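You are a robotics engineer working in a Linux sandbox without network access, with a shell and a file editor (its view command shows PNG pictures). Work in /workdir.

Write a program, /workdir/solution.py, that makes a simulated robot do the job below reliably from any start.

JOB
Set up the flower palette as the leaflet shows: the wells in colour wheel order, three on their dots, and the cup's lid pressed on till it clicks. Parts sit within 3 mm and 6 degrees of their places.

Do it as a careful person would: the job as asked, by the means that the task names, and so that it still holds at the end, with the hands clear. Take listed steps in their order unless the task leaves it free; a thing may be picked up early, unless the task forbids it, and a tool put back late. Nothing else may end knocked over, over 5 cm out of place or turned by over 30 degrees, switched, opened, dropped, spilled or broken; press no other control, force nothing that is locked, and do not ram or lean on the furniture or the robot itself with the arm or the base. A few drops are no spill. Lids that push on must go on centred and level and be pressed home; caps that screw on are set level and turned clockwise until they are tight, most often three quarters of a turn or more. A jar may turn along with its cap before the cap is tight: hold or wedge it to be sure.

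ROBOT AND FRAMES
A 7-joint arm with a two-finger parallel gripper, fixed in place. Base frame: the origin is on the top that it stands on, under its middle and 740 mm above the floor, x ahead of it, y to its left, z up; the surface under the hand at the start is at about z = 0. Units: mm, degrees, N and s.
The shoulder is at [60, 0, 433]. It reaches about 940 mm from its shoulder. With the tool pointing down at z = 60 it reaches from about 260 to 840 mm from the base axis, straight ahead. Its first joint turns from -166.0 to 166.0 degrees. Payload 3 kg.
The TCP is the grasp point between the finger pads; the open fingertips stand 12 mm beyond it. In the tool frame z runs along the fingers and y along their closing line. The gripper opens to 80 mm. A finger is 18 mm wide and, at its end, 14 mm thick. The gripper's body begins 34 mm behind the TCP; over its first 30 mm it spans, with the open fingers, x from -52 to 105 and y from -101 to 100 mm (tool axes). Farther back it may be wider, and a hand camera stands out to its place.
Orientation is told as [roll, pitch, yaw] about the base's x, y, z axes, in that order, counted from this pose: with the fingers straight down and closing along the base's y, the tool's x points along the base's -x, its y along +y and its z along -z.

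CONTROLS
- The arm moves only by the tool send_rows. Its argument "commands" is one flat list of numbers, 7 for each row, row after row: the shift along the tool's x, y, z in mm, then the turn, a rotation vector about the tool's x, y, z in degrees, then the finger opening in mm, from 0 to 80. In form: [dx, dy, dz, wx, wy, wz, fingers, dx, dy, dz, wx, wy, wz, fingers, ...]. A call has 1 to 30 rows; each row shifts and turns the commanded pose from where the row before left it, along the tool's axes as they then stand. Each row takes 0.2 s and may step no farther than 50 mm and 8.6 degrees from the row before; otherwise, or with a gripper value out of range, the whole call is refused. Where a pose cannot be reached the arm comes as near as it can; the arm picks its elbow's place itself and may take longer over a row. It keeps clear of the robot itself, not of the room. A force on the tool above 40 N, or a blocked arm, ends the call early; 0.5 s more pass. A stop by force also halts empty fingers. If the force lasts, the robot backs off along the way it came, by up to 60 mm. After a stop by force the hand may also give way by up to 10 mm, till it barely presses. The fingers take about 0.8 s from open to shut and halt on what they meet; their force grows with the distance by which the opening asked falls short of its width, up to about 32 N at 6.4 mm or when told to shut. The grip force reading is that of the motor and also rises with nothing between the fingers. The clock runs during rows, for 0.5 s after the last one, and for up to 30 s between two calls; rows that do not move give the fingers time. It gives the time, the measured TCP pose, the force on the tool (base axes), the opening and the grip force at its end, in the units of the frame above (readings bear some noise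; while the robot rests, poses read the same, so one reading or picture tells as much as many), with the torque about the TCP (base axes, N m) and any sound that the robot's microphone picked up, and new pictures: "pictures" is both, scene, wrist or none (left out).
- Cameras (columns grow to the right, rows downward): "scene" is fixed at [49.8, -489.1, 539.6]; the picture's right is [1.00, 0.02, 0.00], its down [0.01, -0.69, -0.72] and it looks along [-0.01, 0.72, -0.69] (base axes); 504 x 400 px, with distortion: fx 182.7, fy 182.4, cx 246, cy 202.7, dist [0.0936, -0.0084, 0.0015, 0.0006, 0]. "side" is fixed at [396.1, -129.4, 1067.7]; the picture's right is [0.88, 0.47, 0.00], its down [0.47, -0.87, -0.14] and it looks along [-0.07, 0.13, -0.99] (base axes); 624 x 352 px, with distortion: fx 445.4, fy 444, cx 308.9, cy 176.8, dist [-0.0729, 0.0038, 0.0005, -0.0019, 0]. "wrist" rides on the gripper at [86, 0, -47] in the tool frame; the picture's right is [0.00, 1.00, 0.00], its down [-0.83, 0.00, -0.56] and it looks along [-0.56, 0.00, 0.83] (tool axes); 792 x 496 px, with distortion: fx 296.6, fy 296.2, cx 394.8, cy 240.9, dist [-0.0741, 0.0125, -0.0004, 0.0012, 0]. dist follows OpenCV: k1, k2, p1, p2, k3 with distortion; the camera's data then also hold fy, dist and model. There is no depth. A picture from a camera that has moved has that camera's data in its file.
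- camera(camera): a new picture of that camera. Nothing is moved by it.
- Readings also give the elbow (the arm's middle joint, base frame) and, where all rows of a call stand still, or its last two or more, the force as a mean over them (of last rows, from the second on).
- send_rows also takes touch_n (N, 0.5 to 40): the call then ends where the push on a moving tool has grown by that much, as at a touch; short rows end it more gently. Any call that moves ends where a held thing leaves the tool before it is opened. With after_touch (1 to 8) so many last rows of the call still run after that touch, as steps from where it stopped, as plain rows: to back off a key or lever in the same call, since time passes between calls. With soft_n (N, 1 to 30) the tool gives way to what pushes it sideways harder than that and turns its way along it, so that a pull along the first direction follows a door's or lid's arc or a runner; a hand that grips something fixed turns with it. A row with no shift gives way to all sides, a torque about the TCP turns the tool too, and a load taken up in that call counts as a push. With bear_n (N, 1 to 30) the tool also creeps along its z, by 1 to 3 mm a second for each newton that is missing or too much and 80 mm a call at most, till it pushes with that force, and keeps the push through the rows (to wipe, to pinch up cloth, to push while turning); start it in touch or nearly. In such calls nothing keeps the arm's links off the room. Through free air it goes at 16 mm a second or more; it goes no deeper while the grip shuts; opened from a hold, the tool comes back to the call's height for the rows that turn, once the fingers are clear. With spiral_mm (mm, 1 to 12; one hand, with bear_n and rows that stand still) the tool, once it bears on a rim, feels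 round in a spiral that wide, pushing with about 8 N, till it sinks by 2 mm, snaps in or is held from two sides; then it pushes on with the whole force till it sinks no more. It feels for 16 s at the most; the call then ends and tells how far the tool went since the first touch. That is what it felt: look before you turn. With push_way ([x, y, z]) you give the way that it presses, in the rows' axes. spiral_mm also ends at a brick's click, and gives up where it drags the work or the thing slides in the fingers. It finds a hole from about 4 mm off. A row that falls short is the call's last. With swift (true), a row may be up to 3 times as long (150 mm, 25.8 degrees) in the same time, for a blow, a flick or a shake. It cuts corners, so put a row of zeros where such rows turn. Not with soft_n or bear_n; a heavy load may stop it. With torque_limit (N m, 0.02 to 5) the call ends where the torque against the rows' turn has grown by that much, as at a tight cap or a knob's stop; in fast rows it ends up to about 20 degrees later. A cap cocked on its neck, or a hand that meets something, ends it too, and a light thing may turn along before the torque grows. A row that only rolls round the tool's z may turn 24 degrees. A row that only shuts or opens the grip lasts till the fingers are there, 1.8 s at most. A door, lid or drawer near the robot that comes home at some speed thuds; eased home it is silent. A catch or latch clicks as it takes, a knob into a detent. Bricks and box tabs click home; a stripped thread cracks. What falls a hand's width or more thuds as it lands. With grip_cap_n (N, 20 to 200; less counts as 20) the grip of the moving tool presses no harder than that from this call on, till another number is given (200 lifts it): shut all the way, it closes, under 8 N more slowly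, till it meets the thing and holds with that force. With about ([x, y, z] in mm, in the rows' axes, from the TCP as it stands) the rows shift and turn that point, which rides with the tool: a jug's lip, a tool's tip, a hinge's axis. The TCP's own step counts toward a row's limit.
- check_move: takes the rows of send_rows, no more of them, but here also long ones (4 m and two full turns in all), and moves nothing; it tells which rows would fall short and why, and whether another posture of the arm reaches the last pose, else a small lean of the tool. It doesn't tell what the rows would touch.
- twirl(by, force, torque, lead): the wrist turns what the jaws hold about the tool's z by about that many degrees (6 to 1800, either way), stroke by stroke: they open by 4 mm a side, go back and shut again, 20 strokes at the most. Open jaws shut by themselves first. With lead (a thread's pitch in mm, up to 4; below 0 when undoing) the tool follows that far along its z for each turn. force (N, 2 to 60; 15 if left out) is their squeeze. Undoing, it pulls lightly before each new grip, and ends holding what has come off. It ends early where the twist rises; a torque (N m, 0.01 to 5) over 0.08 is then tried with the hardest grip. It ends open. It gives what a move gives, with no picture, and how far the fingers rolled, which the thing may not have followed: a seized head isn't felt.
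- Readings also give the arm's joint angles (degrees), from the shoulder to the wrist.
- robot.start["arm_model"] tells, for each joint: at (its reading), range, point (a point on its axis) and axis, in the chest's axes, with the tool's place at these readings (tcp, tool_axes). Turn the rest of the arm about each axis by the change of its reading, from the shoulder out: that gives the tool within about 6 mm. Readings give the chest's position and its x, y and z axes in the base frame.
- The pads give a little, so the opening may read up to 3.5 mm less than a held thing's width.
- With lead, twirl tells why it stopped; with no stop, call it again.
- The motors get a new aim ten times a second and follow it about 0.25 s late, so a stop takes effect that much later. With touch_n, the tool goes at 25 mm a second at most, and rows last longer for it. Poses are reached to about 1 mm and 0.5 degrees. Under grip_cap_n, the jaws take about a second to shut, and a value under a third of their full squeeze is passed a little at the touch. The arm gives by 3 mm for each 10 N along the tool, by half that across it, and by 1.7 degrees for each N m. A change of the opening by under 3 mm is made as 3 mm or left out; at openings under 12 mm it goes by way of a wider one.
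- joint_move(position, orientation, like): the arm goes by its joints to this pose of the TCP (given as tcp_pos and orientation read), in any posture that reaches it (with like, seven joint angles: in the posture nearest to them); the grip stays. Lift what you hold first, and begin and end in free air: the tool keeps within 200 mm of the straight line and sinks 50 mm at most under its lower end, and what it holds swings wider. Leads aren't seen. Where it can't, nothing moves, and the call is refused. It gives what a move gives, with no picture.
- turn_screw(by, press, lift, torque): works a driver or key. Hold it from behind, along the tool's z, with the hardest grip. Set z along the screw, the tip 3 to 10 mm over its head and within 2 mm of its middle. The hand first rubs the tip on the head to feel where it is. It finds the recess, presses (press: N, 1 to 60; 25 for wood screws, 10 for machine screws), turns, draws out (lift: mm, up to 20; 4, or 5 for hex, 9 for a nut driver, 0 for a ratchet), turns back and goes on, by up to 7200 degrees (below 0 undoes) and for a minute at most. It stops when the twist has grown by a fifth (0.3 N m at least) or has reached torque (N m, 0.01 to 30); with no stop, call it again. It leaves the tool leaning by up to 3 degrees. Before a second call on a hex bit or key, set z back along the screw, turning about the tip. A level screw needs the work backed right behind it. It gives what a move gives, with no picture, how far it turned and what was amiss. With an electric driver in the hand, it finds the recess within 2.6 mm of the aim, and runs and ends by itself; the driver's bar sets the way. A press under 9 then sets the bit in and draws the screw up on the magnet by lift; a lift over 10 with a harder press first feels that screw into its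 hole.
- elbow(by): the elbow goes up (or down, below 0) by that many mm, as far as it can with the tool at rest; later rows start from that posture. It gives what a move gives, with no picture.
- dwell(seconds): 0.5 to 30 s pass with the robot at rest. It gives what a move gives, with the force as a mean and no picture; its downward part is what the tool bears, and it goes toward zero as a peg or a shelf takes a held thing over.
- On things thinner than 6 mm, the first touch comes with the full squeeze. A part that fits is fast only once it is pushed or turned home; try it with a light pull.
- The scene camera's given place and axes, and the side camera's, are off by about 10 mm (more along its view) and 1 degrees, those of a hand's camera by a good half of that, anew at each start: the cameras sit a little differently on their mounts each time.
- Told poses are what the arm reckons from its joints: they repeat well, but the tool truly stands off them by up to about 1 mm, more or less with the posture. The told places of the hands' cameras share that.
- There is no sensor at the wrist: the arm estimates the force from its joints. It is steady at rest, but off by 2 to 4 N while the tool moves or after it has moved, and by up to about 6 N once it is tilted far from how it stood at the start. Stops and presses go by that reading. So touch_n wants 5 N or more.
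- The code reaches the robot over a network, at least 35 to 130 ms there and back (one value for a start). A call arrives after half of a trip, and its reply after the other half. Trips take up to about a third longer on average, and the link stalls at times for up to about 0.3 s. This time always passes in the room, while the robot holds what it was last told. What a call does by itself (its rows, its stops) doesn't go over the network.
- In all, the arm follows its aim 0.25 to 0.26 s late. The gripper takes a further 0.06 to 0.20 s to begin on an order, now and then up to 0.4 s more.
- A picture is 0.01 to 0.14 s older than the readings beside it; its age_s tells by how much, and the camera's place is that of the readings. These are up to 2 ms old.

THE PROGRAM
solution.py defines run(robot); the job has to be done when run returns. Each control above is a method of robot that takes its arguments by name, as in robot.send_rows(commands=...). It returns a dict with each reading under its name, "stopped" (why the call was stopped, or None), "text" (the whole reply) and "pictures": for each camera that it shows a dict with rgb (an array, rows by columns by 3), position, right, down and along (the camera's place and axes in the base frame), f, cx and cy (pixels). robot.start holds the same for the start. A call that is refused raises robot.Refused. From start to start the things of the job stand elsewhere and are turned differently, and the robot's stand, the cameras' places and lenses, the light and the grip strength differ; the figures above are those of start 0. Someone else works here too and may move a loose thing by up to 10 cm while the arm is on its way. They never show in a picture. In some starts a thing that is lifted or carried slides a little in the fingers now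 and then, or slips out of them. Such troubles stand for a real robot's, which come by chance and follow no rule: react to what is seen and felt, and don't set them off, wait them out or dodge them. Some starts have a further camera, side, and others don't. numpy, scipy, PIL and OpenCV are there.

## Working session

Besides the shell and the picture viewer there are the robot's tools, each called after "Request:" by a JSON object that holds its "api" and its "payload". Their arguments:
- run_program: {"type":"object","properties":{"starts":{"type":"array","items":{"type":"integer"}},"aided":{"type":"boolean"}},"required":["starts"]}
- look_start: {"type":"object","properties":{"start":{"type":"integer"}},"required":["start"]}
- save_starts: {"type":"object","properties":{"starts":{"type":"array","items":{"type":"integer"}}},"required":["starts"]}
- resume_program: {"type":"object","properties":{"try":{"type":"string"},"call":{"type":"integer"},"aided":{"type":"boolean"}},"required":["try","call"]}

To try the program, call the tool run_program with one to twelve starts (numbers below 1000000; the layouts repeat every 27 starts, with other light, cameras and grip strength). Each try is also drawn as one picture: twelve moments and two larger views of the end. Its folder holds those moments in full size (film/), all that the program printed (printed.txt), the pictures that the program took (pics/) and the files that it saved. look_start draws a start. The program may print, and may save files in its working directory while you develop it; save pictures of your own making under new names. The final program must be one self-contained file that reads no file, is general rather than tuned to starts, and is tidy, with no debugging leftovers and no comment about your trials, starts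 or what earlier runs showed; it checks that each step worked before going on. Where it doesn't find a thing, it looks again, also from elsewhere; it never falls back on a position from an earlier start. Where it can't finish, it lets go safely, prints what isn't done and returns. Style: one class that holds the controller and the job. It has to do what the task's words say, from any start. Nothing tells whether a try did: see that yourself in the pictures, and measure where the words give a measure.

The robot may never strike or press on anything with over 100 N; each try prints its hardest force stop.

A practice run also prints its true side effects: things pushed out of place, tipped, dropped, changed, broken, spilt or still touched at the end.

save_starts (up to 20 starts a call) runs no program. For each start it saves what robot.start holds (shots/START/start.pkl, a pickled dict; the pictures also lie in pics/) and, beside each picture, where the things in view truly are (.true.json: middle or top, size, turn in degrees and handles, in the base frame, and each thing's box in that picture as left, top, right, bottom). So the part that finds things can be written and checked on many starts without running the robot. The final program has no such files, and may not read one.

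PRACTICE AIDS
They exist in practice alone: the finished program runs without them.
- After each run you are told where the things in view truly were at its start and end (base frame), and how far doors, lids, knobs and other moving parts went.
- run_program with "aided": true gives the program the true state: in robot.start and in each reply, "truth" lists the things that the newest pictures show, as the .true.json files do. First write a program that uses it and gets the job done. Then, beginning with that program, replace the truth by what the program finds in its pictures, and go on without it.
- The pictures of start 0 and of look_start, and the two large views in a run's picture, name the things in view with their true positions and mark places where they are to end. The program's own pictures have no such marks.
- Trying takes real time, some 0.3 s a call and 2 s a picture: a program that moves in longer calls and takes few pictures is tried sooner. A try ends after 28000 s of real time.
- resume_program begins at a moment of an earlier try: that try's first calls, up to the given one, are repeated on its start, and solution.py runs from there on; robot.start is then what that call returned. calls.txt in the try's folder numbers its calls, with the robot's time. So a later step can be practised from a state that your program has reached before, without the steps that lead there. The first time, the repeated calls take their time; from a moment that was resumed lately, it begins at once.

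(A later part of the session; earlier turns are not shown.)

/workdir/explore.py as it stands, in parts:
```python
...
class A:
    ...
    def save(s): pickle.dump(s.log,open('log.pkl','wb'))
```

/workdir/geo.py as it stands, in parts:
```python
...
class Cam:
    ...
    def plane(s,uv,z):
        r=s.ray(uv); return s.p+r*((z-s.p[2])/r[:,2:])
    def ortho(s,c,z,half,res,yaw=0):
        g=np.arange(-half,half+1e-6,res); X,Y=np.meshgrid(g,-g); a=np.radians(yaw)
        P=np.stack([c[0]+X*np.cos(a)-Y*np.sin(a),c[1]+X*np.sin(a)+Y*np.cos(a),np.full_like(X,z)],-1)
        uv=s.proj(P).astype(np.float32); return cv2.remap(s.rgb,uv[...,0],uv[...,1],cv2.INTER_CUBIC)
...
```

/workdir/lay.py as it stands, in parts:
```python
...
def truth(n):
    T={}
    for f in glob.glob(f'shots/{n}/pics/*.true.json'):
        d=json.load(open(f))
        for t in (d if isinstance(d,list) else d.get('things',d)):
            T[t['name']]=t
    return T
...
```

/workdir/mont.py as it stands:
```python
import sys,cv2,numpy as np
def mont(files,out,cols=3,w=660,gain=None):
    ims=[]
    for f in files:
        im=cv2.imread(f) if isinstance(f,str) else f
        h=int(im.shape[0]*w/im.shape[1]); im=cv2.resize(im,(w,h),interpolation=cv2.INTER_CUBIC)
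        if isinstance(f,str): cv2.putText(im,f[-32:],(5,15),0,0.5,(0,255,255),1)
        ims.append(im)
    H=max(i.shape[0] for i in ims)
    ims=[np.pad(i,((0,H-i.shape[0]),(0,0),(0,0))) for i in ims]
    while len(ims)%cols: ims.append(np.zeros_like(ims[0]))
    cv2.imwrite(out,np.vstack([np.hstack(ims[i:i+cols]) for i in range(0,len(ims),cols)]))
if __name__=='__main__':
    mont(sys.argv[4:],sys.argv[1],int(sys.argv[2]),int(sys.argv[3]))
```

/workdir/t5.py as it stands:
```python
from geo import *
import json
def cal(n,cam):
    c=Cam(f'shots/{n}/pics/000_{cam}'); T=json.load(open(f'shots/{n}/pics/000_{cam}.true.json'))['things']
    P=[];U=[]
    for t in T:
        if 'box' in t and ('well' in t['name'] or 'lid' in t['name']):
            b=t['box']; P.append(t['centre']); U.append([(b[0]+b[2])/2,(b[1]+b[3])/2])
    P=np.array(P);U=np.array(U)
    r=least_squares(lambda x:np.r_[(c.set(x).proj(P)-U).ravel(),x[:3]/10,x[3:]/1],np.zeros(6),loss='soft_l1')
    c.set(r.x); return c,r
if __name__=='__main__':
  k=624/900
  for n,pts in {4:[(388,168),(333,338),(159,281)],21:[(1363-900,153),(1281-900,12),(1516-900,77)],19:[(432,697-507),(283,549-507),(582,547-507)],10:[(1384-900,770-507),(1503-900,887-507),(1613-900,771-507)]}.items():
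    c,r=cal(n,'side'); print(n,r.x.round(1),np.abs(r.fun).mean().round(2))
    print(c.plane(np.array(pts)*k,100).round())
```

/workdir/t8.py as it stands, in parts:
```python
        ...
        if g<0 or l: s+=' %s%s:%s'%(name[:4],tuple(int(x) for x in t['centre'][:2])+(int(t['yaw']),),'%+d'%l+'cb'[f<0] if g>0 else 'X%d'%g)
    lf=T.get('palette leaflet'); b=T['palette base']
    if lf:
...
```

```bash
cd /workdir
ls runs/004_start8/pics/*.png runs/005_start35/pics/*.png runs/006_start8/pics/*.png | xargs -n1 basename | tr '\n' ' '; cut -c1-150 runs/006_start8/printed.txt | head -60
```

```text
000_scene.png 000_side.png 000_wrist.png 001_scene.png 001_wrist.png 002_wrist.png 003_wrist.png 004_wrist.png 005_scene.png 005_wrist.png 006_scene.png 006_wrist.png 007_scene.png 007_wrist.png 009_scene.png 009_wrist.png 010_scene.png 010_wrist.png 028_wrist.png 030_wrist.png 031_wrist.png 032_wrist.png 033_scene.png 033_wrist.png 034_side.png 000_scene.png 000_side.png 000_wrist.png 002_scene.png 002_wrist.png 005_scene.png 005_wrist.png 007_scene.png 007_wrist.png 010_scene.png 010_wrist.png 012_scene.png 012_wrist.png 014_scene.png 014_wrist.png 000_scene.png 000_side.png 000_wrist.png 023_wrist.png 025_wrist.png 026_wrist.png 027_wrist.png 030_wrist.png 031_wrist.png 033_wrist.png 034_wrist.png 036_wrist.png 037_wrist.png 038_wrist.png 039_wrist.png 040_wrist.png 042_wrist.png 043_wrist.png 045_wrist.png 046_wrist.png 048_wrist.png 049_wrist.png 050_wrist.png 053_wrist.png 054_wrist.png 057_wrist.png 058_wrist.png 060_wrist.png 061_wrist.png 062_wrist.png 063_wrist.png 066_wrist.png 067_wrist.png 081_wrist.png 083_scene.png 083_wrist.png 086_wrist.png 087_wrist.png 095_scene.png 095_wrist.png GO [360 200 180] t 2.0 [359.4, 198.7, 180.2] [0.1, 0.0, -0.1] F [-0.6, -1.2, 0.1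] w 80.0 0.0 q [48, 4, -13, 163, 4, 13, 30] 
GO [ 360 -200  150] t 4.7 [360.2, -199.7, 150.8] [0.0, -0.1, -0.1] F [-1.2, -1.7, -1.8] w 80.0 0.0 q [-5, 12, -21, 160, 30, 9, -55] 
RAW [0, 0, 0, 0, 0, 0, 80] t 5.4 [360.2, -199.3, 150.7] [0.0, -0.1, -0.1] F [-1.2, -1.7, -1.9] w 80.0 0.0 q [-5, 12, -21, 160, 30, 9, -55] ['mean forc
RAW [0, 0, 0, 0, 0, 0, 80] t 6.2 [360.3, -199.3, 150.8] [0.0, -0.1, -0.1] F [-1.2, -1.7, -1.8] w 80.0 0.0 q [-5, 12, -21, 160, 30, 9, -55] ['mean forc
RAW [0, 0, 0, 0, 0, 0, 80] t 6.9 [360.3, -199.3, 150.8] [0.0, -0.1, -0.1] F [-1.3, -1.6, -1.8] w 80.0 0.0 q [-5, 12, -21, 160, 30, 9, -55] ['mean forc
RAW [0.3, 0, 0, 0, 0, 0, 80] t 7.7 [360.3, -199.3, 150.8] [0.0, -0.1, -0.1] F [-1.3, -1.7, -1.9] w 80.0 0.1 q [-5, 12, -21, 160, 30, 9, -55] 
RAW [0.3, 0, 0, 0, 0, 0, 80] t 8.4 [360.3, -199.3, 150.8] [0.0, -0.1, -0.1] F [-1.3, -1.6, -2.0] w 80.0 0.0 q [-5, 12, -21, 160, 30, 9, -55] 
RAW [0.3, 0, 0, 0, 0, 0, 80] t 9.2 [360.3, -199.3, 150.8] [0.0, -0.1, -0.1] F [-1.2, -1.8, -1.8] w 80.0 0.1 q [-5, 12, -21, 160, 30, 9, -55] 
RAW [0.3, 0, 0, 0, 0, 0, 80] t 10.0 [359.4, -199.1, 150.7] [0.0, -0.1, -0.2] F [-1.0, -0.9, -1.9] w 80.0 0.0 q [-5, 12, -21, 160, 30, 9, -55] 
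RAW [0, 0.5, 0, 0, 0, 0, 80] t 11.3 [359.4, -199.1, 150.6] [0.0, -0.1, -0.1] F [-0.9, -1.0, -2.0] w 80.0 0.0 q [-5, 12, -21, 160, 30, 9, -55] ['mean f
RAW [0, 0.5, 0, 0, 0, 0, 80] t 12.7 [359.8, -198.0, 150.6] [0.0, -0.1, -0.1] F [-1.1, -0.9, -2.0] w 80.0 0.1 q [-5, 12, -21, 160, 30, 9, -55] ['mean f
RAW [0, 0.5, 0, 0, 0, 0, 80] t 14.1 [359.7, -198.0, 150.6] [0.0, -0.1, -0.1] F [-1.0, -0.9, -2.1] w 80.0 0.1 q [-5, 12, -21, 160, 30, 9, -55] ['mean f
RAW [0, 0.5, 0, 0, 0, 0, 80] t 15.4 [360.3, -197.0, 150.6] [0.0, -0.1, -0.1] F [-1.0, -0.8, -1.7] w 80.0 0.1 q [-5, 12, -21, 161, 30, 9, -55] ['mean f
dwell t 17.0 [360.3, -197.0, 150.6] [0.0, -0.1, -0.1] F [-1.0, -0.8, -1.6] w 80.0 0.0 q [-5, 12, -21, 161, 30, 9, -55] ['mean force: [-1.03, -0.76, -1
dwell t 18.5 [360.3, -197.0, 150.6] [0.0, -0.1, -0.1] F [-1.0, -0.8, -1.8] w 80.0 0.1 q [-5, 12, -21, 161, 30, 9, -55] ['mean force: [-1.03, -0.78, -1
RAW [0, 0, 10, 0, 0, 0, 80] t 19.3 [359.7, -197.3, 140.3] [0.0, -0.1, -0.1] F [1.9, -1.4, 0.6] w 80.0 0.1 q [-9, 15, -17, 160, 34, 8, -58] 
RAW [0, 0, 10, 0, 0, 0, 80] t 20.0 [360.3, -197.0, 130.6] [0.0, -0.1, -0.2] F [-0.7, -1.1, 0.4] w 80.0 0.0 q [-12, 17, -12, 159, 37, 6, -61] 
RAW [0, 0, 10, 0, 0, 0, 80] t 20.8 [359.6, -197.3, 120.6] [0.0, -0.1, -0.1] F [0.5, -0.6, -0.7] w 80.0 0.0 q [-16, 19, -8, 158, 40, 4, -63] 
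RAW [0, 0, 10, 0, 0, 0, 80] t 21.7 [359.8, -197.6, 110.1] [0.0, -0.1, -0.2] F [-0.5, -1.0, -0.6] w 80.0 0.1 q [-19, 21, -5, 157, 42, 3, -65] 
GO [ 331. -268.   60.] t 22.9 [331.2, -267.6, 60.5] [0.1, 0.1, 0.5] F [-1.0, -0.6, 0.3] w 64.0 0.1 q [-39, 33, 3, 149, 40, -2, -78] 
GO [ 331. -268.   24.] t 25.1 [331.5, -268.1, 29.6] [0.0, 0.0, 0.0] F [-0.5, -0.9, 0.9] w 64.0 0.0 q [-44, 39, 7, 146, 40, -7, -78] ["stopped in row 1
RAW [0, 0, 0, 0, 0, 0, 40] t 26.1 [331.5, -268.1, 29.6] [0.0, 0.0, 0.0] F [-0.2, -0.8, 0.1] w 40.0 0.1 q [-44, 39, 7, 146, 40, -7, -78] ['mean force: 
GO [ 331. -268.   90.] t 27.1 [330.4, -267.5, 89.2] [0.0, 0.0, 0.0] F [-1.5, -1.0, 0.8] w 40.0 0.0 q [-34, 27, -2, 152, 39, 2, -75] 
GO [295.  25.  90.] t 29.6 [296.2, 25.3, 89.6] [-0.2, 0.0, -0.2] F [-0.6, -1.6, -1.6] w 40.0 0.0 q [-30, 37, 45, 169, 58, -30, -46] 
GO [295.  25.  45.] t 30.6 [295.6, 24.9, 44.6] [-0.1, 0.1, -0.2] F [-0.1, -1.2, 0.4] w 40.0 0.0 q [-17, 43, 26, 168, 35, -33, -27] 
GO [295.  25.  28.] t 31.8 [294.4, 24.8, 28.2] [0.3, -0.1, 0.3] F [-0.6, -1.1, -0.2] w 40.0 0.2 q [-8, 45, 15, 167, 19, -33, -13] 
RAW [0, 0, 0, 0, 0, 0, 64] t 33.0 [294.1, 24.7, 28.1] [0.3, -0.1, 0.3] F [-0.7, -1.1, -0.4] w 64.0 0.1 q [-8, 45, 15, 167, 19, -33, -13] ['mean force:
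GO [295.  25.  90.] t 34.0 [295.1, 25.2, 90.3] [-0.1, 0.0, -0.2] F [-0.5, -1.7, -0.8] w 64.0 0.0 q [-16, 29, 30, 174, 37, -23, -24] 
GO [303.9 311.   90. ] t 36.5 [303.5, 311.0, 89.3] [0.0, 0.0, -13.9] F [-1.8, -1.2, -1.7] w 46.1 0.0 q [75, 29, -12, 147, 54, 7, 25] 
GO [303.9 311.   45. ] t 37.5 [303.1, 311.4, 44.6] [0.0, 0.0, -13.8] F [0.1, -1.3, 0.4] w 46.1 0.1 q [65, 37, -2, 142, 60, 1, 17] 
GO [303.9 311.   23. ] t 38.9 [304.4, 310.3, 23.0] [0.0, 0.0, -14.2] F [-0.5, -1.5, -0.2] w 46.1 0.1 q [62, 42, 2, 139, 65, -1, 12] 
RAW [0, 0, 0, 0, 0, 0, 20] t 40.0 [304.4, 310.1, 23.3] [0.0, 0.0, -14.2] F [-0.8, -1.5, -0.2] w 31.5 20.8 q [62, 42, 2, 139, 65, -1, 12] ['mean force:
GO [303.9 311.   90. ] t 41.0 [304.0, 310.9, 90.1] [-0.1, 0.0, -14.2] F [-0.6, -1.2, 0.0] w 31.5 20.8 q [76, 29, -14, 147, 54, 8, 25] 
GO [391.9  19.9  90. ] t 43.2 [393.5, 20.7, 90.6] [0.1, -0.2, -2.9] F [-1.9, 0.0, -0.8] w 31.5 20.5 q [12, 26, 5, 155, 66, -2, -46] 
GO [391.9  19.9  44. ] t 44.2 [391.2, 21.0, 43.3] [0.0, 0.3, -2.8] F [-1.4, -1.8, -0.9] w 31.5 20.5 q [-9, 39, 23, 149, 68, -15, -55] 
GO [391.9  19.9  28. ] t 45.3 [391.9, 19.6, 37.6] [-0.2, 0.1, -2.8] F [-0.9, -0.4, -0.7] w 31.5 20.9 q [-10, 41, 24, 149, 66, -17, -54] ["stopped in r
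RAW [0, 0, 0, 0, 0, 0, 44] t 46.3 [391.7, 19.4, 37.7] [-0.2, 0.1, -2.8] F [-1.1, -0.8, -0.2] w 43.5 0.0 q [-10, 41, 24, 149, 66, -17, -54] ['mean forc
GO [391.9  19.9  90. ] t 47.4 [391.9, 20.3, 90.3] [0.0, 0.0, -3.3] F [-0.2, -1.2, -0.5] w 43.5 0.0 q [15, 26, 3, 155, 68, -1, -48] 
GO [ 263. -372.  100.] t 51.0 [265.3, -371.8, 99.4] [0.2, -0.1, 0.1] F [-0.2, -0.9, -0.6] w 63.5 0.0 q [-35, 29, -17, 144, 47, 12, -96] 
GO [ 263. -372.   44.] t 54.5 [262.0, -373.2, 44.3] [-0.3, 0.0, 0.1] F [-0.4, -0.1, 0.0] w 63.5 0.2 q [-45, 38, -6, 139, 54, 5, -104] 
RAW [0, 0, 0, 0, 0, 0, 30] t 55.7 [262.1, -373.1, 44.3] [-0.2, 0.0, 0.1] F [-0.7, 0.0, 0.0] w 43.5 21.0 q [-45, 39, -6, 139, 54, 5, -104] ['mean force
GO [ 263. -372.  110.] t 56.6 [262.4, -371.8, 109.8] [0.3, 0.2, 0.0] F [-0.1, -0.9, -1.0] w 43.5 20.7 q [-33, 27, -20, 145, 44, 13, -94] 
GO [295.  25. 110.] t 59.6 [295.7, 25.4, 108.7] [-0.2, 0.0, 0.0] F [-1.4, -2.1, 0.6] w 43.5 21.1 q [13, 22, 6, 155, 140, -4, -121] 
GO [295.  25.  88.] t 60.4 [295.4, 24.7, 88.2] [-0.3, -0.1, 0.0] F [-0.6, -1.6, -1.2] w 43.5 21.1 q [18, 27, 0, 153, 144, -1, -125] 
GO [295.  25.  50.] t 62.7 [294.9, 24.9, 53.4] [0.2, -0.2, 0.0] F [0.0, -1.0, -0.9] w 43.4 20.7 q [26, 34, -6, 150, 144, 6, -122] ["stopped in row 1: 
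RAW [0, 0, 0, 0, 0, 0, 64] t 63.7 [294.8, 24.9, 53.3] [0.2, -0.2, 0.0] F [0.1, -1.1, -0.5] w 64.3 0.0 q [26, 34, -6, 150, 144, 6, -122] ['mean force: 
GO [295.  25. 110.] t 64.6 [295.3, 24.4, 110.5] [0.3, 0.2, 0.0] F [-0.3, -1.0, -0.6] w 64.3 0.0 q [12, 22, 8, 156, 134, -4, -115] 
GO [ 344. -393.  110.] t 68.9 [343.8, -391.0, 111.7] [-0.1, 0.0, -0.1] F [-1.2, -1.7, 0.4] w 40.3 0.0 q [-8, 38, -39, 133, 58, 27, -94] 
GO [ 344. -393.   50.] t 70.6 [344.2, -394.1, 50.2] [-0.1, 0.0, -0.1] F [-0.6, -1.5, -0.9] w 40.3 0.1 q [-14, 48, -31, 127, 67, 24, -101] 
GO [ 344. -393.   27.] t 72.1 [344.3, -392.8, 27.2] [-0.1, 0.0, -0.1] F [-0.9, -1.1, 1.8] w 40.3 0.3 q [-16, 51, -28, 124, 70, 23, -103] 
RAW [0, 0, 0, 0, 0, 0, 0] t 73.3 [344.3, -392.8, 27.2] [-0.1, 0.0, 0.2] F [-0.7, -0.5, 0.3] w 15.7 20.9 q [-16, 51, -28, 124, 70, 23, -103] ['mean for
GO [ 344. -393.  110.] t 74.5 [343.3, -392.6, 109.9] [-0.1, 0.0, 0.2] F [-0.6, -0.8, -1.5] w 15.7 20.7 q [-8, 39, -38, 133, 58, 27, -95] 
GO [295.  25. 110.] t 77.3 [296.4, 25.3, 111.1] [-0.1, 0.0, -0.2] F [-0.3, -1.9, 0.1] w 15.7 20.7 q [28, 20, -3, 161, 117, 1, -91] 
GO [295.  25.  93.] t 78.2 [295.5, 24.8, 92.6] [0.0, -0.1, -0.2] F [-1.6, -2.1, -1.0] w 16.5 21.0 q [34, 25, -9, 158, 124, 4, -98] 
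GO [295.  25.  70.] t 79.7 [295.3, 24.5, 77.2] [0.1, 0.0, 0.2] F [-1.1, -0.5, -0.3] w 17.0 21.4 q [37, 29, -12, 156, 128, 7, -101] ['heard: snap', "st
RAW [0, 0, 1, 0, 0, 0, 0] t 80.9 [295.4, 24.7, 76.7] [0.1, 0.0, 0.2] F [-1.4, -0.3, 1.2] w 17.0 21.3 q [37, 29, -12, 156, 128, 7, -102] ['mean force: 
RAW [0, 0, 1, 0, 0, 0, 0] t 82.1 [295.4, 24.7, 76.7] [0.0, -0.1, 0.2] F [-1.4, -0.2, 3.9] w 17.0 20.7 q [37, 29, -12, 156, 128, 7, -102] ['mean force:
RAW [0, 0, 1, 0, 0, 0, 0] t 83.2 [295.4, 24.7, 76.7] [0.0, -0.1, 0.2] F [-1.4, 0.0, 7.3] w 17.0 21.2 q [37, 29, -12, 156, 128, 7, -102] ['mean force: 
RAW [0, 0, 1, 0, 0, 0, 0] t 84.4 [295.4, 24.7, 76.3] [0.0, -0.1, 0.2] F [-1.5, 0.2, 10.7] w 17.0 21.0 q [37, 29, -12, 156, 128, 7, -102] ['mean force:
RAW [0, 0, 1, 0, 0, 0, 0] t 85.5 [295.4, 24.7, 76.3] [0.0, -0.1, 0.2] F [-1.7, 0.3, 14.1] w 17.0 21.2 q [38, 29, -12, 156, 128, 7, -102] ['mean force:
```

```bash
cd /workdir; P=runs/006_start8/pics; python3 mont.py pics/m1.png 2 792 $P/023_wrist.png $P/030_wrist.png $P/037_wrist.png $P/040_wrist.png $P/053_wrist.png $P/062_wrist.png
```

```text
(no output)
```

View /workdir/pics/m1.png

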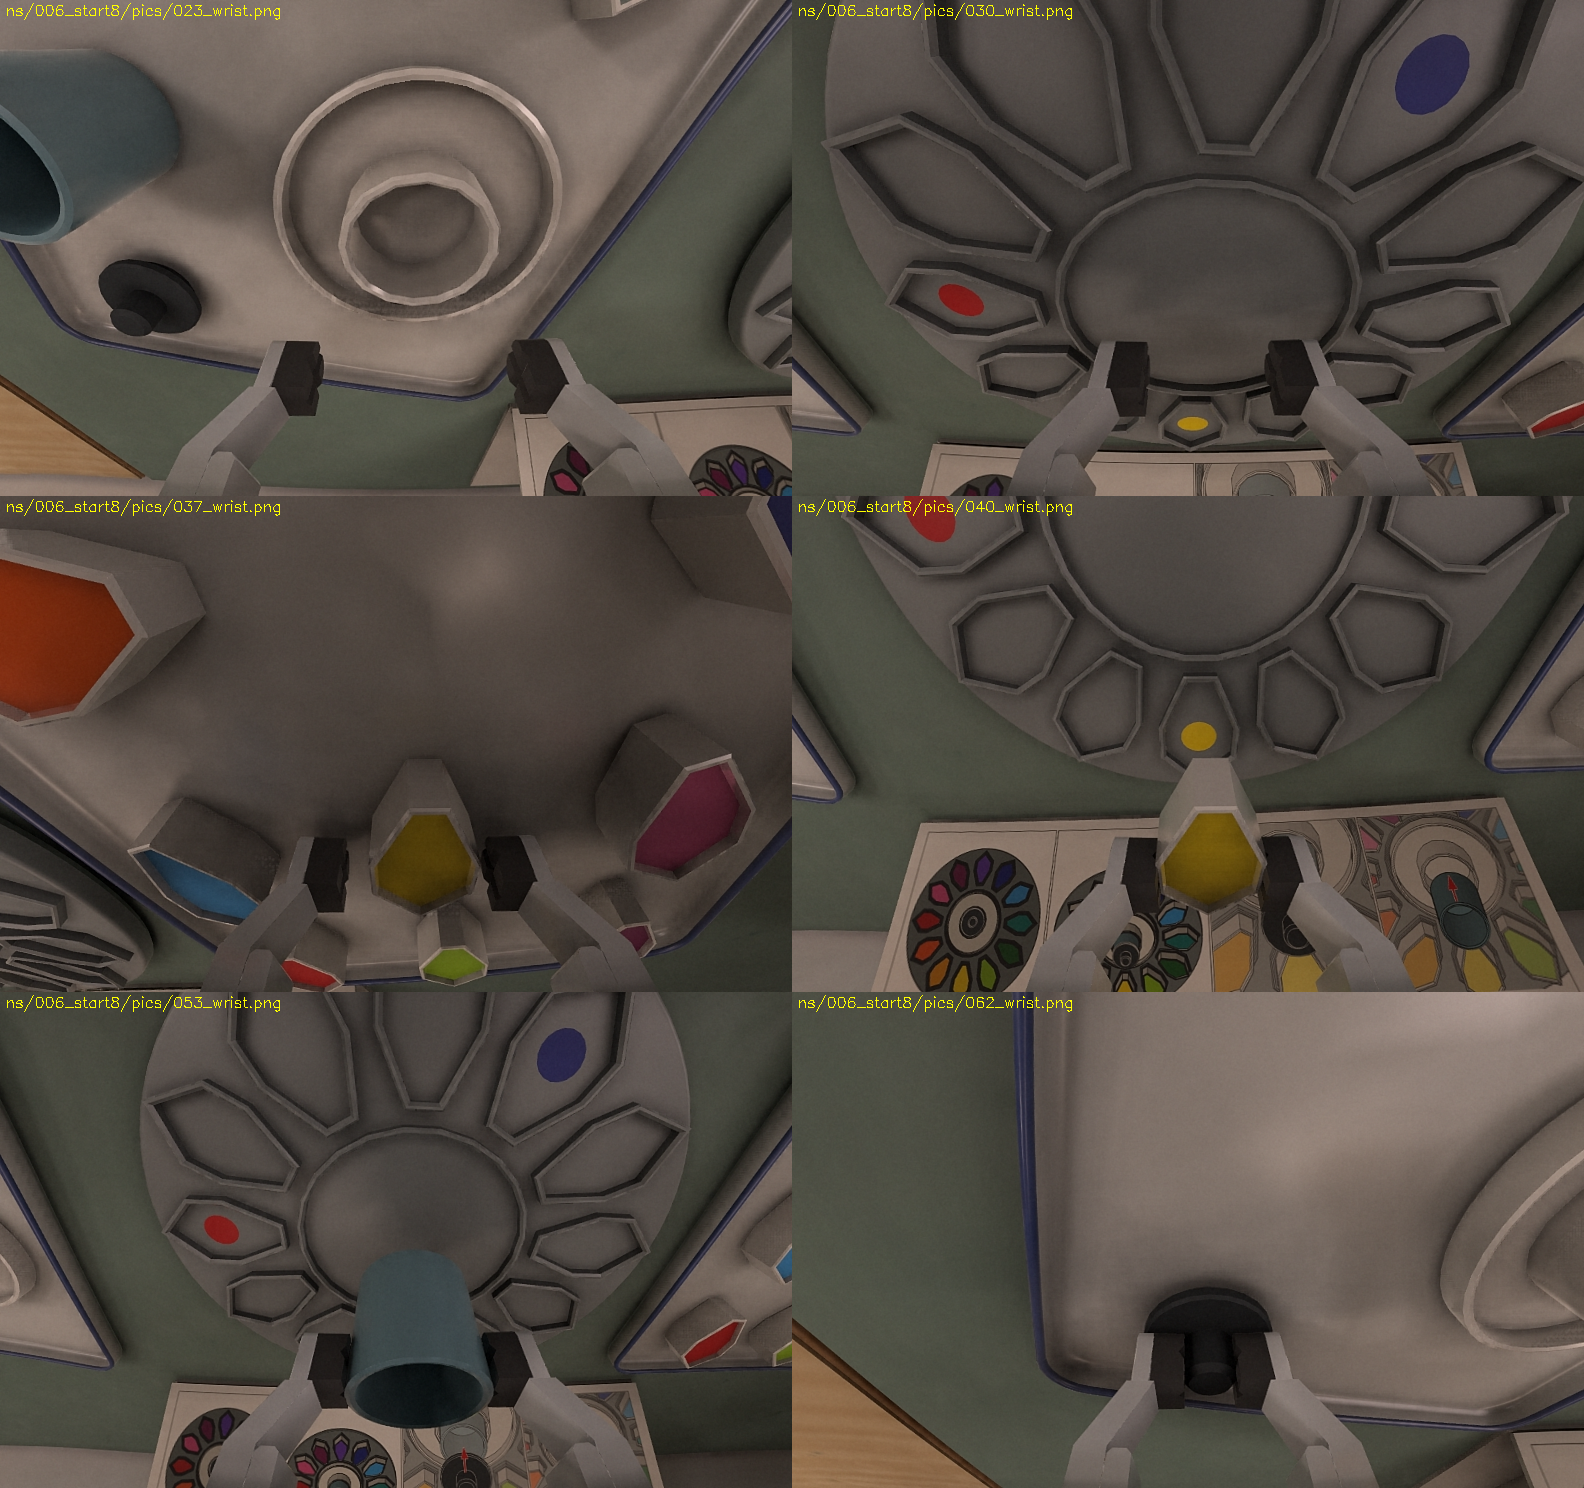

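```bash
cd /workdir; cat > t9.py <<'E'
from t5 import *; from lay import truth
import os
ims=[]
for n in range(27):
    m=n if os.path.exists(f'shots/{n}/pics/000_side.png') else n+27
    c,r=cal(m,'side'); b=truth(m)['palette base']; h=b['yaw']+90; a=np.radians(h)
    h0=round(h/45)*45; a=np.radians(h0)
    im=c.ortho(np.array(b['centre'][:2])+130*np.array([np.cos(a),np.sin(a)]),0,300,1.5,h0-90)[100:260].copy()
    y=lambda v:int((430-v)/1.5)-100
    for v in (131,170): cv2.line(im,(0,y(v)),(30,y(v)),(255,0,0),1); cv2.line(im,(185,y(v)),(215,y(v)),(255,0,0),1)
    for x in (-210,210): cv2.line(im,(int((300+x)/1.5),y(160)),(int((300+x)/1.5),y(180)),(255,0,0),1)
    cv2.putText(im,str(n),(2,14),0,.5,(255,255,0)); ims.append(im)
ims.append(ims[0]*0)
save('m1',np.vstack([np.hstack(ims[i:i+4]) for i in range(0,28,4)]))
E
python3 t9.py
```

```text
(no output)
```

View /workdir/pics/m1.png

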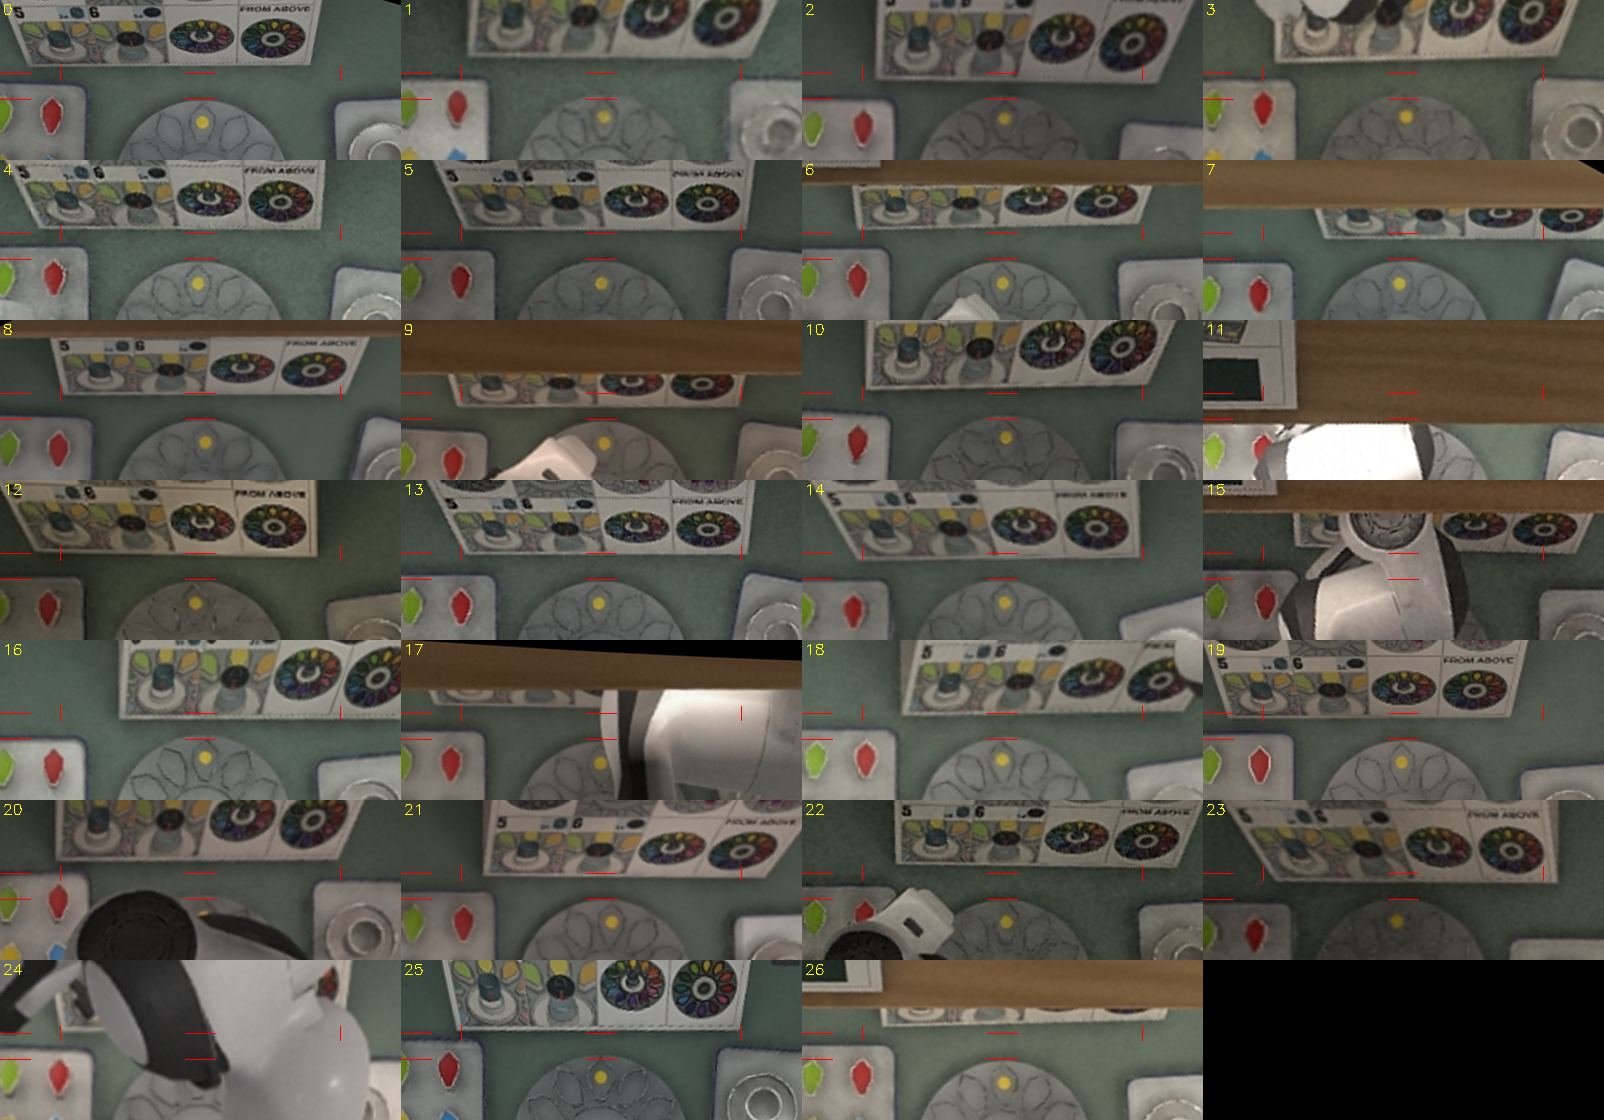

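```bash
cd /workdir
cat > t10.py <<'E'
from geo import *; import json
from collections import defaultdict
D=defaultdict(list); W=[]
for n in range(40):
    c=Cam(f'shots/{n}/pics/000_wrist'); T=json.load(open(f'shots/{n}/pics/000_wrist.true.json'))['things']
    im=cv2.GaussianBlur(c.rgb.astype(np.float32),(0,0),1); ok=[]
    for t in T:
        if 'box' not in t: continue
        b=t['box']
        if b[0]<3 or b[1]<3 or b[2]>788 or b[3]>335: continue
        ok.append((t,im[b[1]:b[3],b[0]:b[2]].reshape(-1,3)))
    N=[p for t,p in ok if t['foot_top_z'][0]==4 and 'dipper' not in t['name']]
    if not N: continue
    N=np.concatenate(N); sat=1-N.min(1)/N.max(1); w=np.median(N[sat<np.percentile(sat,40)],0); W.append(w)
    for t,p in ok:
        p=p/w; s=1-p.min(1)/p.max(1)
        if t['name'].endswith('well') or 'cup' in t['name']: m=np.median(p[s>np.percentile(s,80)],0)
        elif 'lid' in t['name']: m=np.median(p[p.sum(1)<np.percentile(p.sum(1),40)],0)
        else: m=np.median(p,0)
        D[t['name']].append(m)
W=np.array(W); print(len(W),W.min(0).round(),W.max(0).round(),(W[:,0]/W[:,2]).min(),(W[:,0]/W[:,2]).max())
for k,v in D.items():
    v=np.array(v,np.float32); h=cv2.cvtColor(v[None],cv2.COLOR_RGB2HSV)[0]; hh=(h[:,0]-np.median(h[:,0])+180)%360-180+np.median(h[:,0])
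    print('%-18s n%2d'%(k,len(v)),np.median(v,0).round(2),'H %.0f %.0f %.0f'%tuple(np.percentile(hh,[0,50,100])),'S',np.percentile(h[:,1],[0,50,100]).round(2),'V',np.percentile(h[:,2],[0,50,100]).round(2))
E
python3 t10.py
```

```text
34 [75. 75. 68.] [139. 140. 136.] 0.9560428 1.2589129
yellow well        n31 [1.54 1.33 0.29] H 49 50 51 S [0.72 0.82 0.91] V [1.29 1.54 1.67]
orange well        n19 [1.49 0.61 0.3 ] H 14 16 18 S [0.69 0.8  0.86] V [1.17 1.49 1.89]
red well           n33 [1.25 0.32 0.33] H 359 360 361 S [0.58 0.73 0.79] V [1.   1.25 1.41]
ultramarine well   n26 [0.28 0.31 0.82] H 234 236 239 S [0.4  0.66 0.74] V [0.7  0.82 0.94]
sky blue well      n30 [0.54 1.06 1.54] H 206 208 209 S [0.59 0.64 0.69] V [1.28 1.54 1.67]
green well         n18 [0.32 0.64 0.35] H 116 125 129 S [0.37 0.51 0.69] V [0.49 0.64 0.92]
amber well         n 1 [1.13 1.08 1.02] H 31 31 31 S [0.1 0.1 0.1] V [1.13 1.13 1.13]
violet well        n 1 [0.81 0.82 0.83] H 201 201 201 S [0.03 0.03 0.03] V [0.83 0.83 0.83]
teal well          n 3 [0.34 0.79 0.78] H 170 178 179 S [0.07 0.52 0.62] V [0.7  0.79 0.93]
rose well          n30 [1.36 0.58 0.92] H 332 334 341 S [0.47 0.57 0.59] V [1.13 1.36 1.47]
plum well          n31 [0.73 0.26 0.55] H 321 323 336 S [0.36 0.66 0.69] V [0.61 0.73 0.86]
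lime well          n32 [0.95 1.23 0.3 ] H 77 78 80 S [0.61 0.76 0.81] V [1.   1.23 1.37]
palette base       n 4 [0.72 0.77 0.76] H 151 165 187 S [0.04 0.07 0.09] V [0.67 0.77 1.02]
round mixing dish  n 2 [0.94 0.93 0.92] H 34 40 45 S [0.01 0.03 0.04] V [0.9  0.94 0.98]
dipper lid         n 1 [0.2  0.21 0.21] H 193 193 193 S [0.06 0.06 0.06] V [0.21 0.21 0.21]
```

```bash
mkdir -p /workdir/src; cd /workdir; cat > src/a_head.py <<'E'
"""Set up the flower palette: the dish, the twelve wells, the cup and its lid.

Lengths are in mm and angles in degrees. A pose is a 4 x 4 matrix in the base frame. A part's
origin is the middle of its foot; a well's x runs to its tip, the palette's to the yellow seat.
"""
from types import SimpleNamespace

import cv2
import numpy as np
from scipy.optimize import least_squares
from scipy.spatial import ConvexHull
from scipy.spatial.transform import Rotation


def pose(x=0.0, y=0.0, z=0.0, yaw=0.0, pitch=0.0, roll=0.0):
    matrix = np.eye(4)
    matrix[:3, :3] = Rotation.from_euler("ZYX", [yaw, pitch, roll], degrees=True).as_matrix()
    matrix[:3, 3] = x, y, z
    return matrix


def shifted(frame, shift):
    matrix = frame.copy()
    matrix[:len(shift), 3] += shift
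    return matrix


def placed(frame, points):
    return points @ frame[:3, :3].T + frame[:3, 3]


def heading(frame):
    return np.degrees(np.arctan2(-frame[0, 1], frame[1, 1]))


def turn_between(a, b):
    return np.degrees(Rotation.from_matrix(a[:3, :3].T @ b[:3, :3]).as_rotvec())


def wrapped(angle):
    return (angle + 180) % 360 - 180


def circle(radius, sides=24):
    angle = np.arange(sides) * 2 * np.pi / sides
    return radius * np.c_[np.cos(angle), np.sin(angle)]


def outward(outline):
    side = np.roll(outline, -1, 0) - outline
    return np.c_[side[:, 1], -side[:, 0]] / np.linalg.norm(side, axis=1)[:, None]


def grown(outline, by):
    after = outward(outline)
    before = np.roll(after, 1, 0)
    return outline + by * (after + before) / (1 + (after * before).sum(1))[:, None]


def level(outline, z):
    return np.c_[outline, np.full(len(outline), z)]


def prism(outline, foot, top):
    return np.r_[level(outline, foot), level(outline, top)]


def box(xs, ys, zs):
    return np.array([(x, y, z) for x in xs for y in ys for z in zs], float)


# The parts. A wall is (outline, top, foot, facing); facing is 1 outward and -1 inward.
PETAL = np.array([(28, 0), (12.5, 16), (-2, 16), (-26.5, 5), (-26.5, -5), (-2, -16), (12.5, -16)])
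SEATS = [pose(yaw=-30 * k) @ pose(94, 0, 14) for k in range(12)]
DOTS = {"yellow": 0, "red": 3, "ultramarine": 7}
WALLS = {
    "well": [(PETAL, 20, 0, 1), (grown(PETAL, -1.8), 20, 18, -1)],
    "dish": [(circle(52), 11, 0, 1), (circle(49.5), 11, None, -1),
             (circle(26, 16), 26, 3, 1), (circle(23, 16), 26, None, -1)],
    "cup": [(circle(21.5), 46, 0, 1), (circle(18.7), 46, None, -1)],
    "lid": [(circle(23.3), 10, 7, 1), (circle(9, 12), 25, None, 1)],
    "palette": [(circle(131, 96), 14, None, 1), (circle(55.5), 19, 14, 1), (circle(53), 19, 14, -1)]
    + [(placed(seat, level(grown(PETAL, by), 0))[:, :2], 19, 14, facing)
       for seat in SEATS for by, facing in ((1.5, -1), (3.5, 1))],
}
BODIES = {
    "well": [prism(PETAL, 0, 20)],
    "dish": [prism(circle(52, 16), 0, 11), prism(circle(26, 16), 0, 26)],
    "cup": [prism(circle(21.5, 16), 0, 46)],
    "lid": [prism(circle(23.3, 16), 0, 10), prism(circle(9, 8), 0, 25)],
    "palette": [prism(circle(131, 24), 0, 19)],
}
E
cat > src/v_test.py <<'E'
class V:
    def __init__(self):
        self.mount=np.zeros(6); self.edges={k:self.edge_model(w) for k,w in WALLS.items()}
        self.bodies={k:[self.solid(p) for p in b] for k,b in BODIES.items()}
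    @staticmethod
    def solid(corners):
        ways = box((-1, 0, 1), (-1, 0, 1), (-1, 0, 1))
        ways = np.r_[ConvexHull(corners).equations[:, :3], np.delete(ways, 13, 0)]
        ways = np.unique(np.round(ways / np.linalg.norm(ways, axis=1)[:, None], 4), axis=0)
        return ways, (corners @ ways.T).max(0)
    @staticmethod
    def edge_model(walls):
        rows = []
        up = np.array([0, 0, 1.0])
        for outline, top, foot, facing in walls:
            normals = level(outward(outline) * facing, 0)
            for i, normal in enumerate(normals):
                a, b = outline[i], outline[(i + 1) % len(outline)]
                cuts = np.linspace(a, b, int(np.linalg.norm(b - a) / 14) + 2)
                for c, d in zip(cuts, cuts[1:]):
                    rows.append((np.r_[c, top], np.r_[d, top], up, -up * 0))
                    if foot is not None:
                        rows.append((np.r_[c, foot], np.r_[d, foot], normal, -up * 0))
                if foot is not None and facing > 0 and top - foot > 12:
                    cuts = np.linspace(foot, top, int((top - foot) / 14) + 2)
                    rows += [(np.r_[a, c], np.r_[a, d], normal, normals[i - 1]) for c, d in zip(cuts, cuts[1:])]
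        return np.array(rows)
    def view(self, picture):
        axes = np.array([picture["right"], picture["down"], picture["along"]], float).T
        told = shifted(np.eye(4), picture["position"])
        told[:3, :3] = Rotation.from_matrix(axes).as_matrix()
        rgb = np.asarray(picture["rgb"], np.float32)
        return SimpleNamespace(told=told, rgb=rgb, log=np.log(cv2.GaussianBlur(rgb, (0, 0), 0.7) + 12),
            focal=np.array([picture["f"], picture["fy"]]), centre=np.array([picture["cx"], picture["cy"]]), dist=np.array(picture["dist"], float))
    def eye(self, view):
        return view.told @ pose(*self.mount)
    def project(self, view, points):
        eye = self.eye(view)
        local = (points - eye[:3, 3]) @ eye[:3, :3]
        x, y = np.moveaxis(local[..., :2] / np.maximum(local[..., 2:], 1), -1, 0)
        r2 = np.minimum(x * x + y * y, 5)
        k1, k2, p1, p2, k3 = view.dist
        radial = 1 + r2 * (k1 + r2 * (k2 + r2 * k3))
        return np.stack([x * radial + 2 * p1 * x * y + p2 * (r2 + 2 * x * x),
                         y * radial + 2 * p2 * x * y + p1 * (r2 + 2 * y * y)], -1) * view.focal + view.centre
    @staticmethod
    def sample(image, pixels):
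        flat = pixels.reshape(len(pixels), -1, 2).astype(np.float32)
        values = cv2.remap(image, flat, None, cv2.INTER_LINEAR, borderMode=cv2.BORDER_REPLICATE)
        return values.reshape(pixels.shape[:-1] + image.shape[2:])
    @staticmethod
    def inside(view,pixels,border):
        return np.all((pixels>border)&(pixels<np.array(view.rgb.shape[1::-1])-1-border),-1)
    def hidden(self, view, points, solids, margin):
        eye = self.eye(view)[:3, 3]
        out = np.zeros(len(points), bool)
        for frame, (ways, limits) in solids:
            ways = ways @ frame[:3, :3].T
            room = limits + margin - (points - frame[:3, 3]) @ ways.T
            rate = (eye - points) @ ways.T + 1e-9
            out |= np.where(rate < 0, room / rate, 0).max(1).clip(0) < np.where(rate > 0, room / rate, 1).min(1).clip(None,1)
        return out
    def profiles(self, view, kind, frame, reach, covers):
        edges = self.edges[kind]
        to_eye = placed(np.linalg.inv(frame), self.eye(view)[:3, 3]) - edges[:, 0]
        edges = edges[((to_eye * edges[:, 2]).sum(1) > 0) != ((to_eye * edges[:, 3]).sum(1) > 0)]
        local = np.linspace(edges[:, 0], edges[:, 1], 9, axis=1)[:, 1:-1]
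        points = placed(frame, local)
        pixels = self.project(view, points)
        ends = points[:, ::3].reshape(-1, 3)
        own = [(frame, body) for body in self.bodies[kind][1:]]
        seen = ~(self.hidden(view, ends, covers, 2) | self.hidden(view, ends, own, -1)).reshape(-1, 3).any(1)
        along = pixels[:, -1] - pixels[:, 0]
        length = np.linalg.norm(along, axis=1)
        seen &= self.inside(view, pixels, 4).all(1) & (length > 2)
        if seen.sum() < 6:
            return None
        across = (along[:, ::-1] * [1, -1])[seen] / length[seen, None]
        middle, pixels = local[seen, 3], pixels[seen]
        rates = np.stack([((self.project(view, placed(frame @ pose(*step), middle)) - pixels[:, 3]) * across).sum(1)
                          for step in 0.1 * np.eye(6)], 1) / 0.1
        span = int(min(np.linalg.norm(rates * reach, axis=1).max() * 1.3, 45)) + 4
        offsets = np.arange(-2 * span - 1, 2 * span + 2) / 2
        strips = self.sample(view.log, pixels[:, :, None] + offsets[:, None] * across[:, None, None]).mean(1)
        contrast = np.linalg.norm(strips[:, 2:] - strips[:, :-2], axis=2)
        self.dbg=(pixels,across)
        return contrast, rates
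    def fit(self, view, kind, guess, reach, spread, covers=()):
        reach, spread = np.array(reach, float), np.array(spread, float)
        random = np.random.default_rng(0)
        found = self.profiles(view, kind, guess, reach, covers)
        if found is None: return guess, 0
        contrast, rates = found
        strength = contrast / (contrast + 0.06)
        strength = strength - cv2.blur(strength, (15, 1))
        rows, middle = np.arange(len(rates)), strength.shape[1] // 2
        best = np.zeros((1, 6))
        for scale, blur, keep in ((1, 2.5, 24), (0.2, 1.2, 8), (0.07, 0.6, 1)):
            table = cv2.GaussianBlur(strength, (13, 1), blur)
            steps = np.repeat(best, 4800 // len(best), 0) + random.uniform(-scale, scale, (4800, 6)) * reach
            steps = np.r_[best,steps.clip(-reach, reach)]
            index = (np.rint(2 * steps @ rates.T).astype(int) + middle).clip(0, 2 * middle)
            score = table[rows, index].sum(1) - 0.05 * ((steps / spread) ** 2).sum(1)
            best = steps[np.argsort(-score)[:keep]]
        step = best[0]
        for window in (4, 3, 3):
            found = self.profiles(view, kind, guess @ pose(*step), 0, covers)
            if found is None: return guess, 0
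            contrast, rates = found
            rows, middle = np.arange(len(rates)), contrast.shape[1] // 2
            near = np.arange(middle - window, middle + window + 1)
            peaks = (contrast[:, near] >= contrast[:, near - 1]) & (contrast[:, near] > contrast[:, near + 1])
            index = near[(peaks * contrast[:, near] * np.exp(-((near - middle) / window) ** 2)).argmax(1)]
            left, top, right = (contrast[rows, index + k] for k in (-1, 0, 1))
            offset = (index - middle + 0.5 * (right - left) / np.maximum(2 * top - left - right, 1e-6)) / 2
            weight = peaks.any(1) * top / (top + 0.06) / (1 + (offset / 1.0) ** 2)
            offset[~peaks.any(1)]=9
            normal = rates.T * weight / 0.4 ** 2
            step = step + np.linalg.solve(normal @ rates + np.diag(spread ** -2), normal @ offset - step / spread ** 2)
        self.dbg2=(offset,top)
        return guess @ pose(*step), np.mean((np.abs(offset) < 0.8) & (top > 0.02))
E
cat > t11.py <<'E'
exec(open('src/a_head.py').read()); exec(open('src/v_test.py').read())
import json,time,sys
def load(p):
    d=json.load(open(p+'.json')); d['rgb']=cv2.imread(p+'.png')[...,::-1].copy(); return d
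v=V(); c=np.load('corr8.npy'); v.mount=np.r_[c[:3],c[5],c[4],c[3]]
def draw(view,name,Z=3):
    px,ac=v.dbg; off,top=v.dbg2; lo=np.maximum(px.reshape(-1,2).min(0)-15,0).astype(int); hi=(px.reshape(-1,2).max(0)+15).astype(int)
    im=view.rgb[lo[1]:hi[1],lo[0]:hi[0]]; Z=min(600/im.shape[1],480/im.shape[0]); im=cv2.resize(np.clip(im*1.5,0,255).astype(np.uint8),None,fx=Z,fy=Z,interpolation=cv2.INTER_CUBIC)
    for p,o,t in zip(px,off,top):
        a,b=[tuple((((p[k]-lo+.5)*Z-.5)*16).astype(int)) for k in (1,5)]
        cv2.line(im,a,b,(0,255,0) if abs(o)<.8 and t>.02 else (255,0,0),1,cv2.LINE_AA,4)
    out=np.zeros((480,600,3),np.uint8); out[:im.shape[0],:im.shape[1]]=im[:480,:600]; return out
if __name__=='__main__':
  ims=[]
  for n,kind,g in (('023','dish',pose(326,-297,4)),('053','palette',pose(295,25,0,-3)),('037','well',pose(304,311,4,-14)),('036','well',pose(304,311,4,-14)),('048','cup',pose(263,-372,4)),('060','lid',pose(344,-393,4))):
    view=v.view(load(f'runs/006_start8/pics/{n}_wrist')); t=time.time()
    if n=='023':
        from geo import Cam; g=pose(*Cam(f'runs/006_start8/pics/{n}_wrist',c).plane([420,238],30)[0,:2],4)
    T,q=v.fit(view,kind,g,(5,5,1,4 if kind=='well' else 2 if kind=='palette' else 12 if kind=='dish' else 0,0,0),(9,9,1,9,.01,.01))
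    print(n,kind,T[:3,3].round(2),round(heading(T),2),round(q,2),len(v.dbg[0]),round(time.time()-t,2)); ims.append(draw(view,n))
  cv2.imwrite('pics/m1.png',np.vstack([np.hstack(ims[:3]),np.hstack(ims[3:])])[...,::-1])
E
python3 t11.py
```

```text
023 dish [ 301.6  -266.76    3.2 ] 8.09 0.48 94 0.04
053 palette [295.04  24.64  -1.18] -3.72 0.42 687 0.16
037 well [298.86 313.46   2.94] -14.4 0.46 39 0.01
036 well [302.89 311.92   3.3 ] -13.97 0.38 39 0.01
048 cup [ 263.2  -372.31    3.56] 4.8 0.85 66 0.01
060 lid [ 344.53 -392.47    3.35] -0.06 0.77 43 0.01
```

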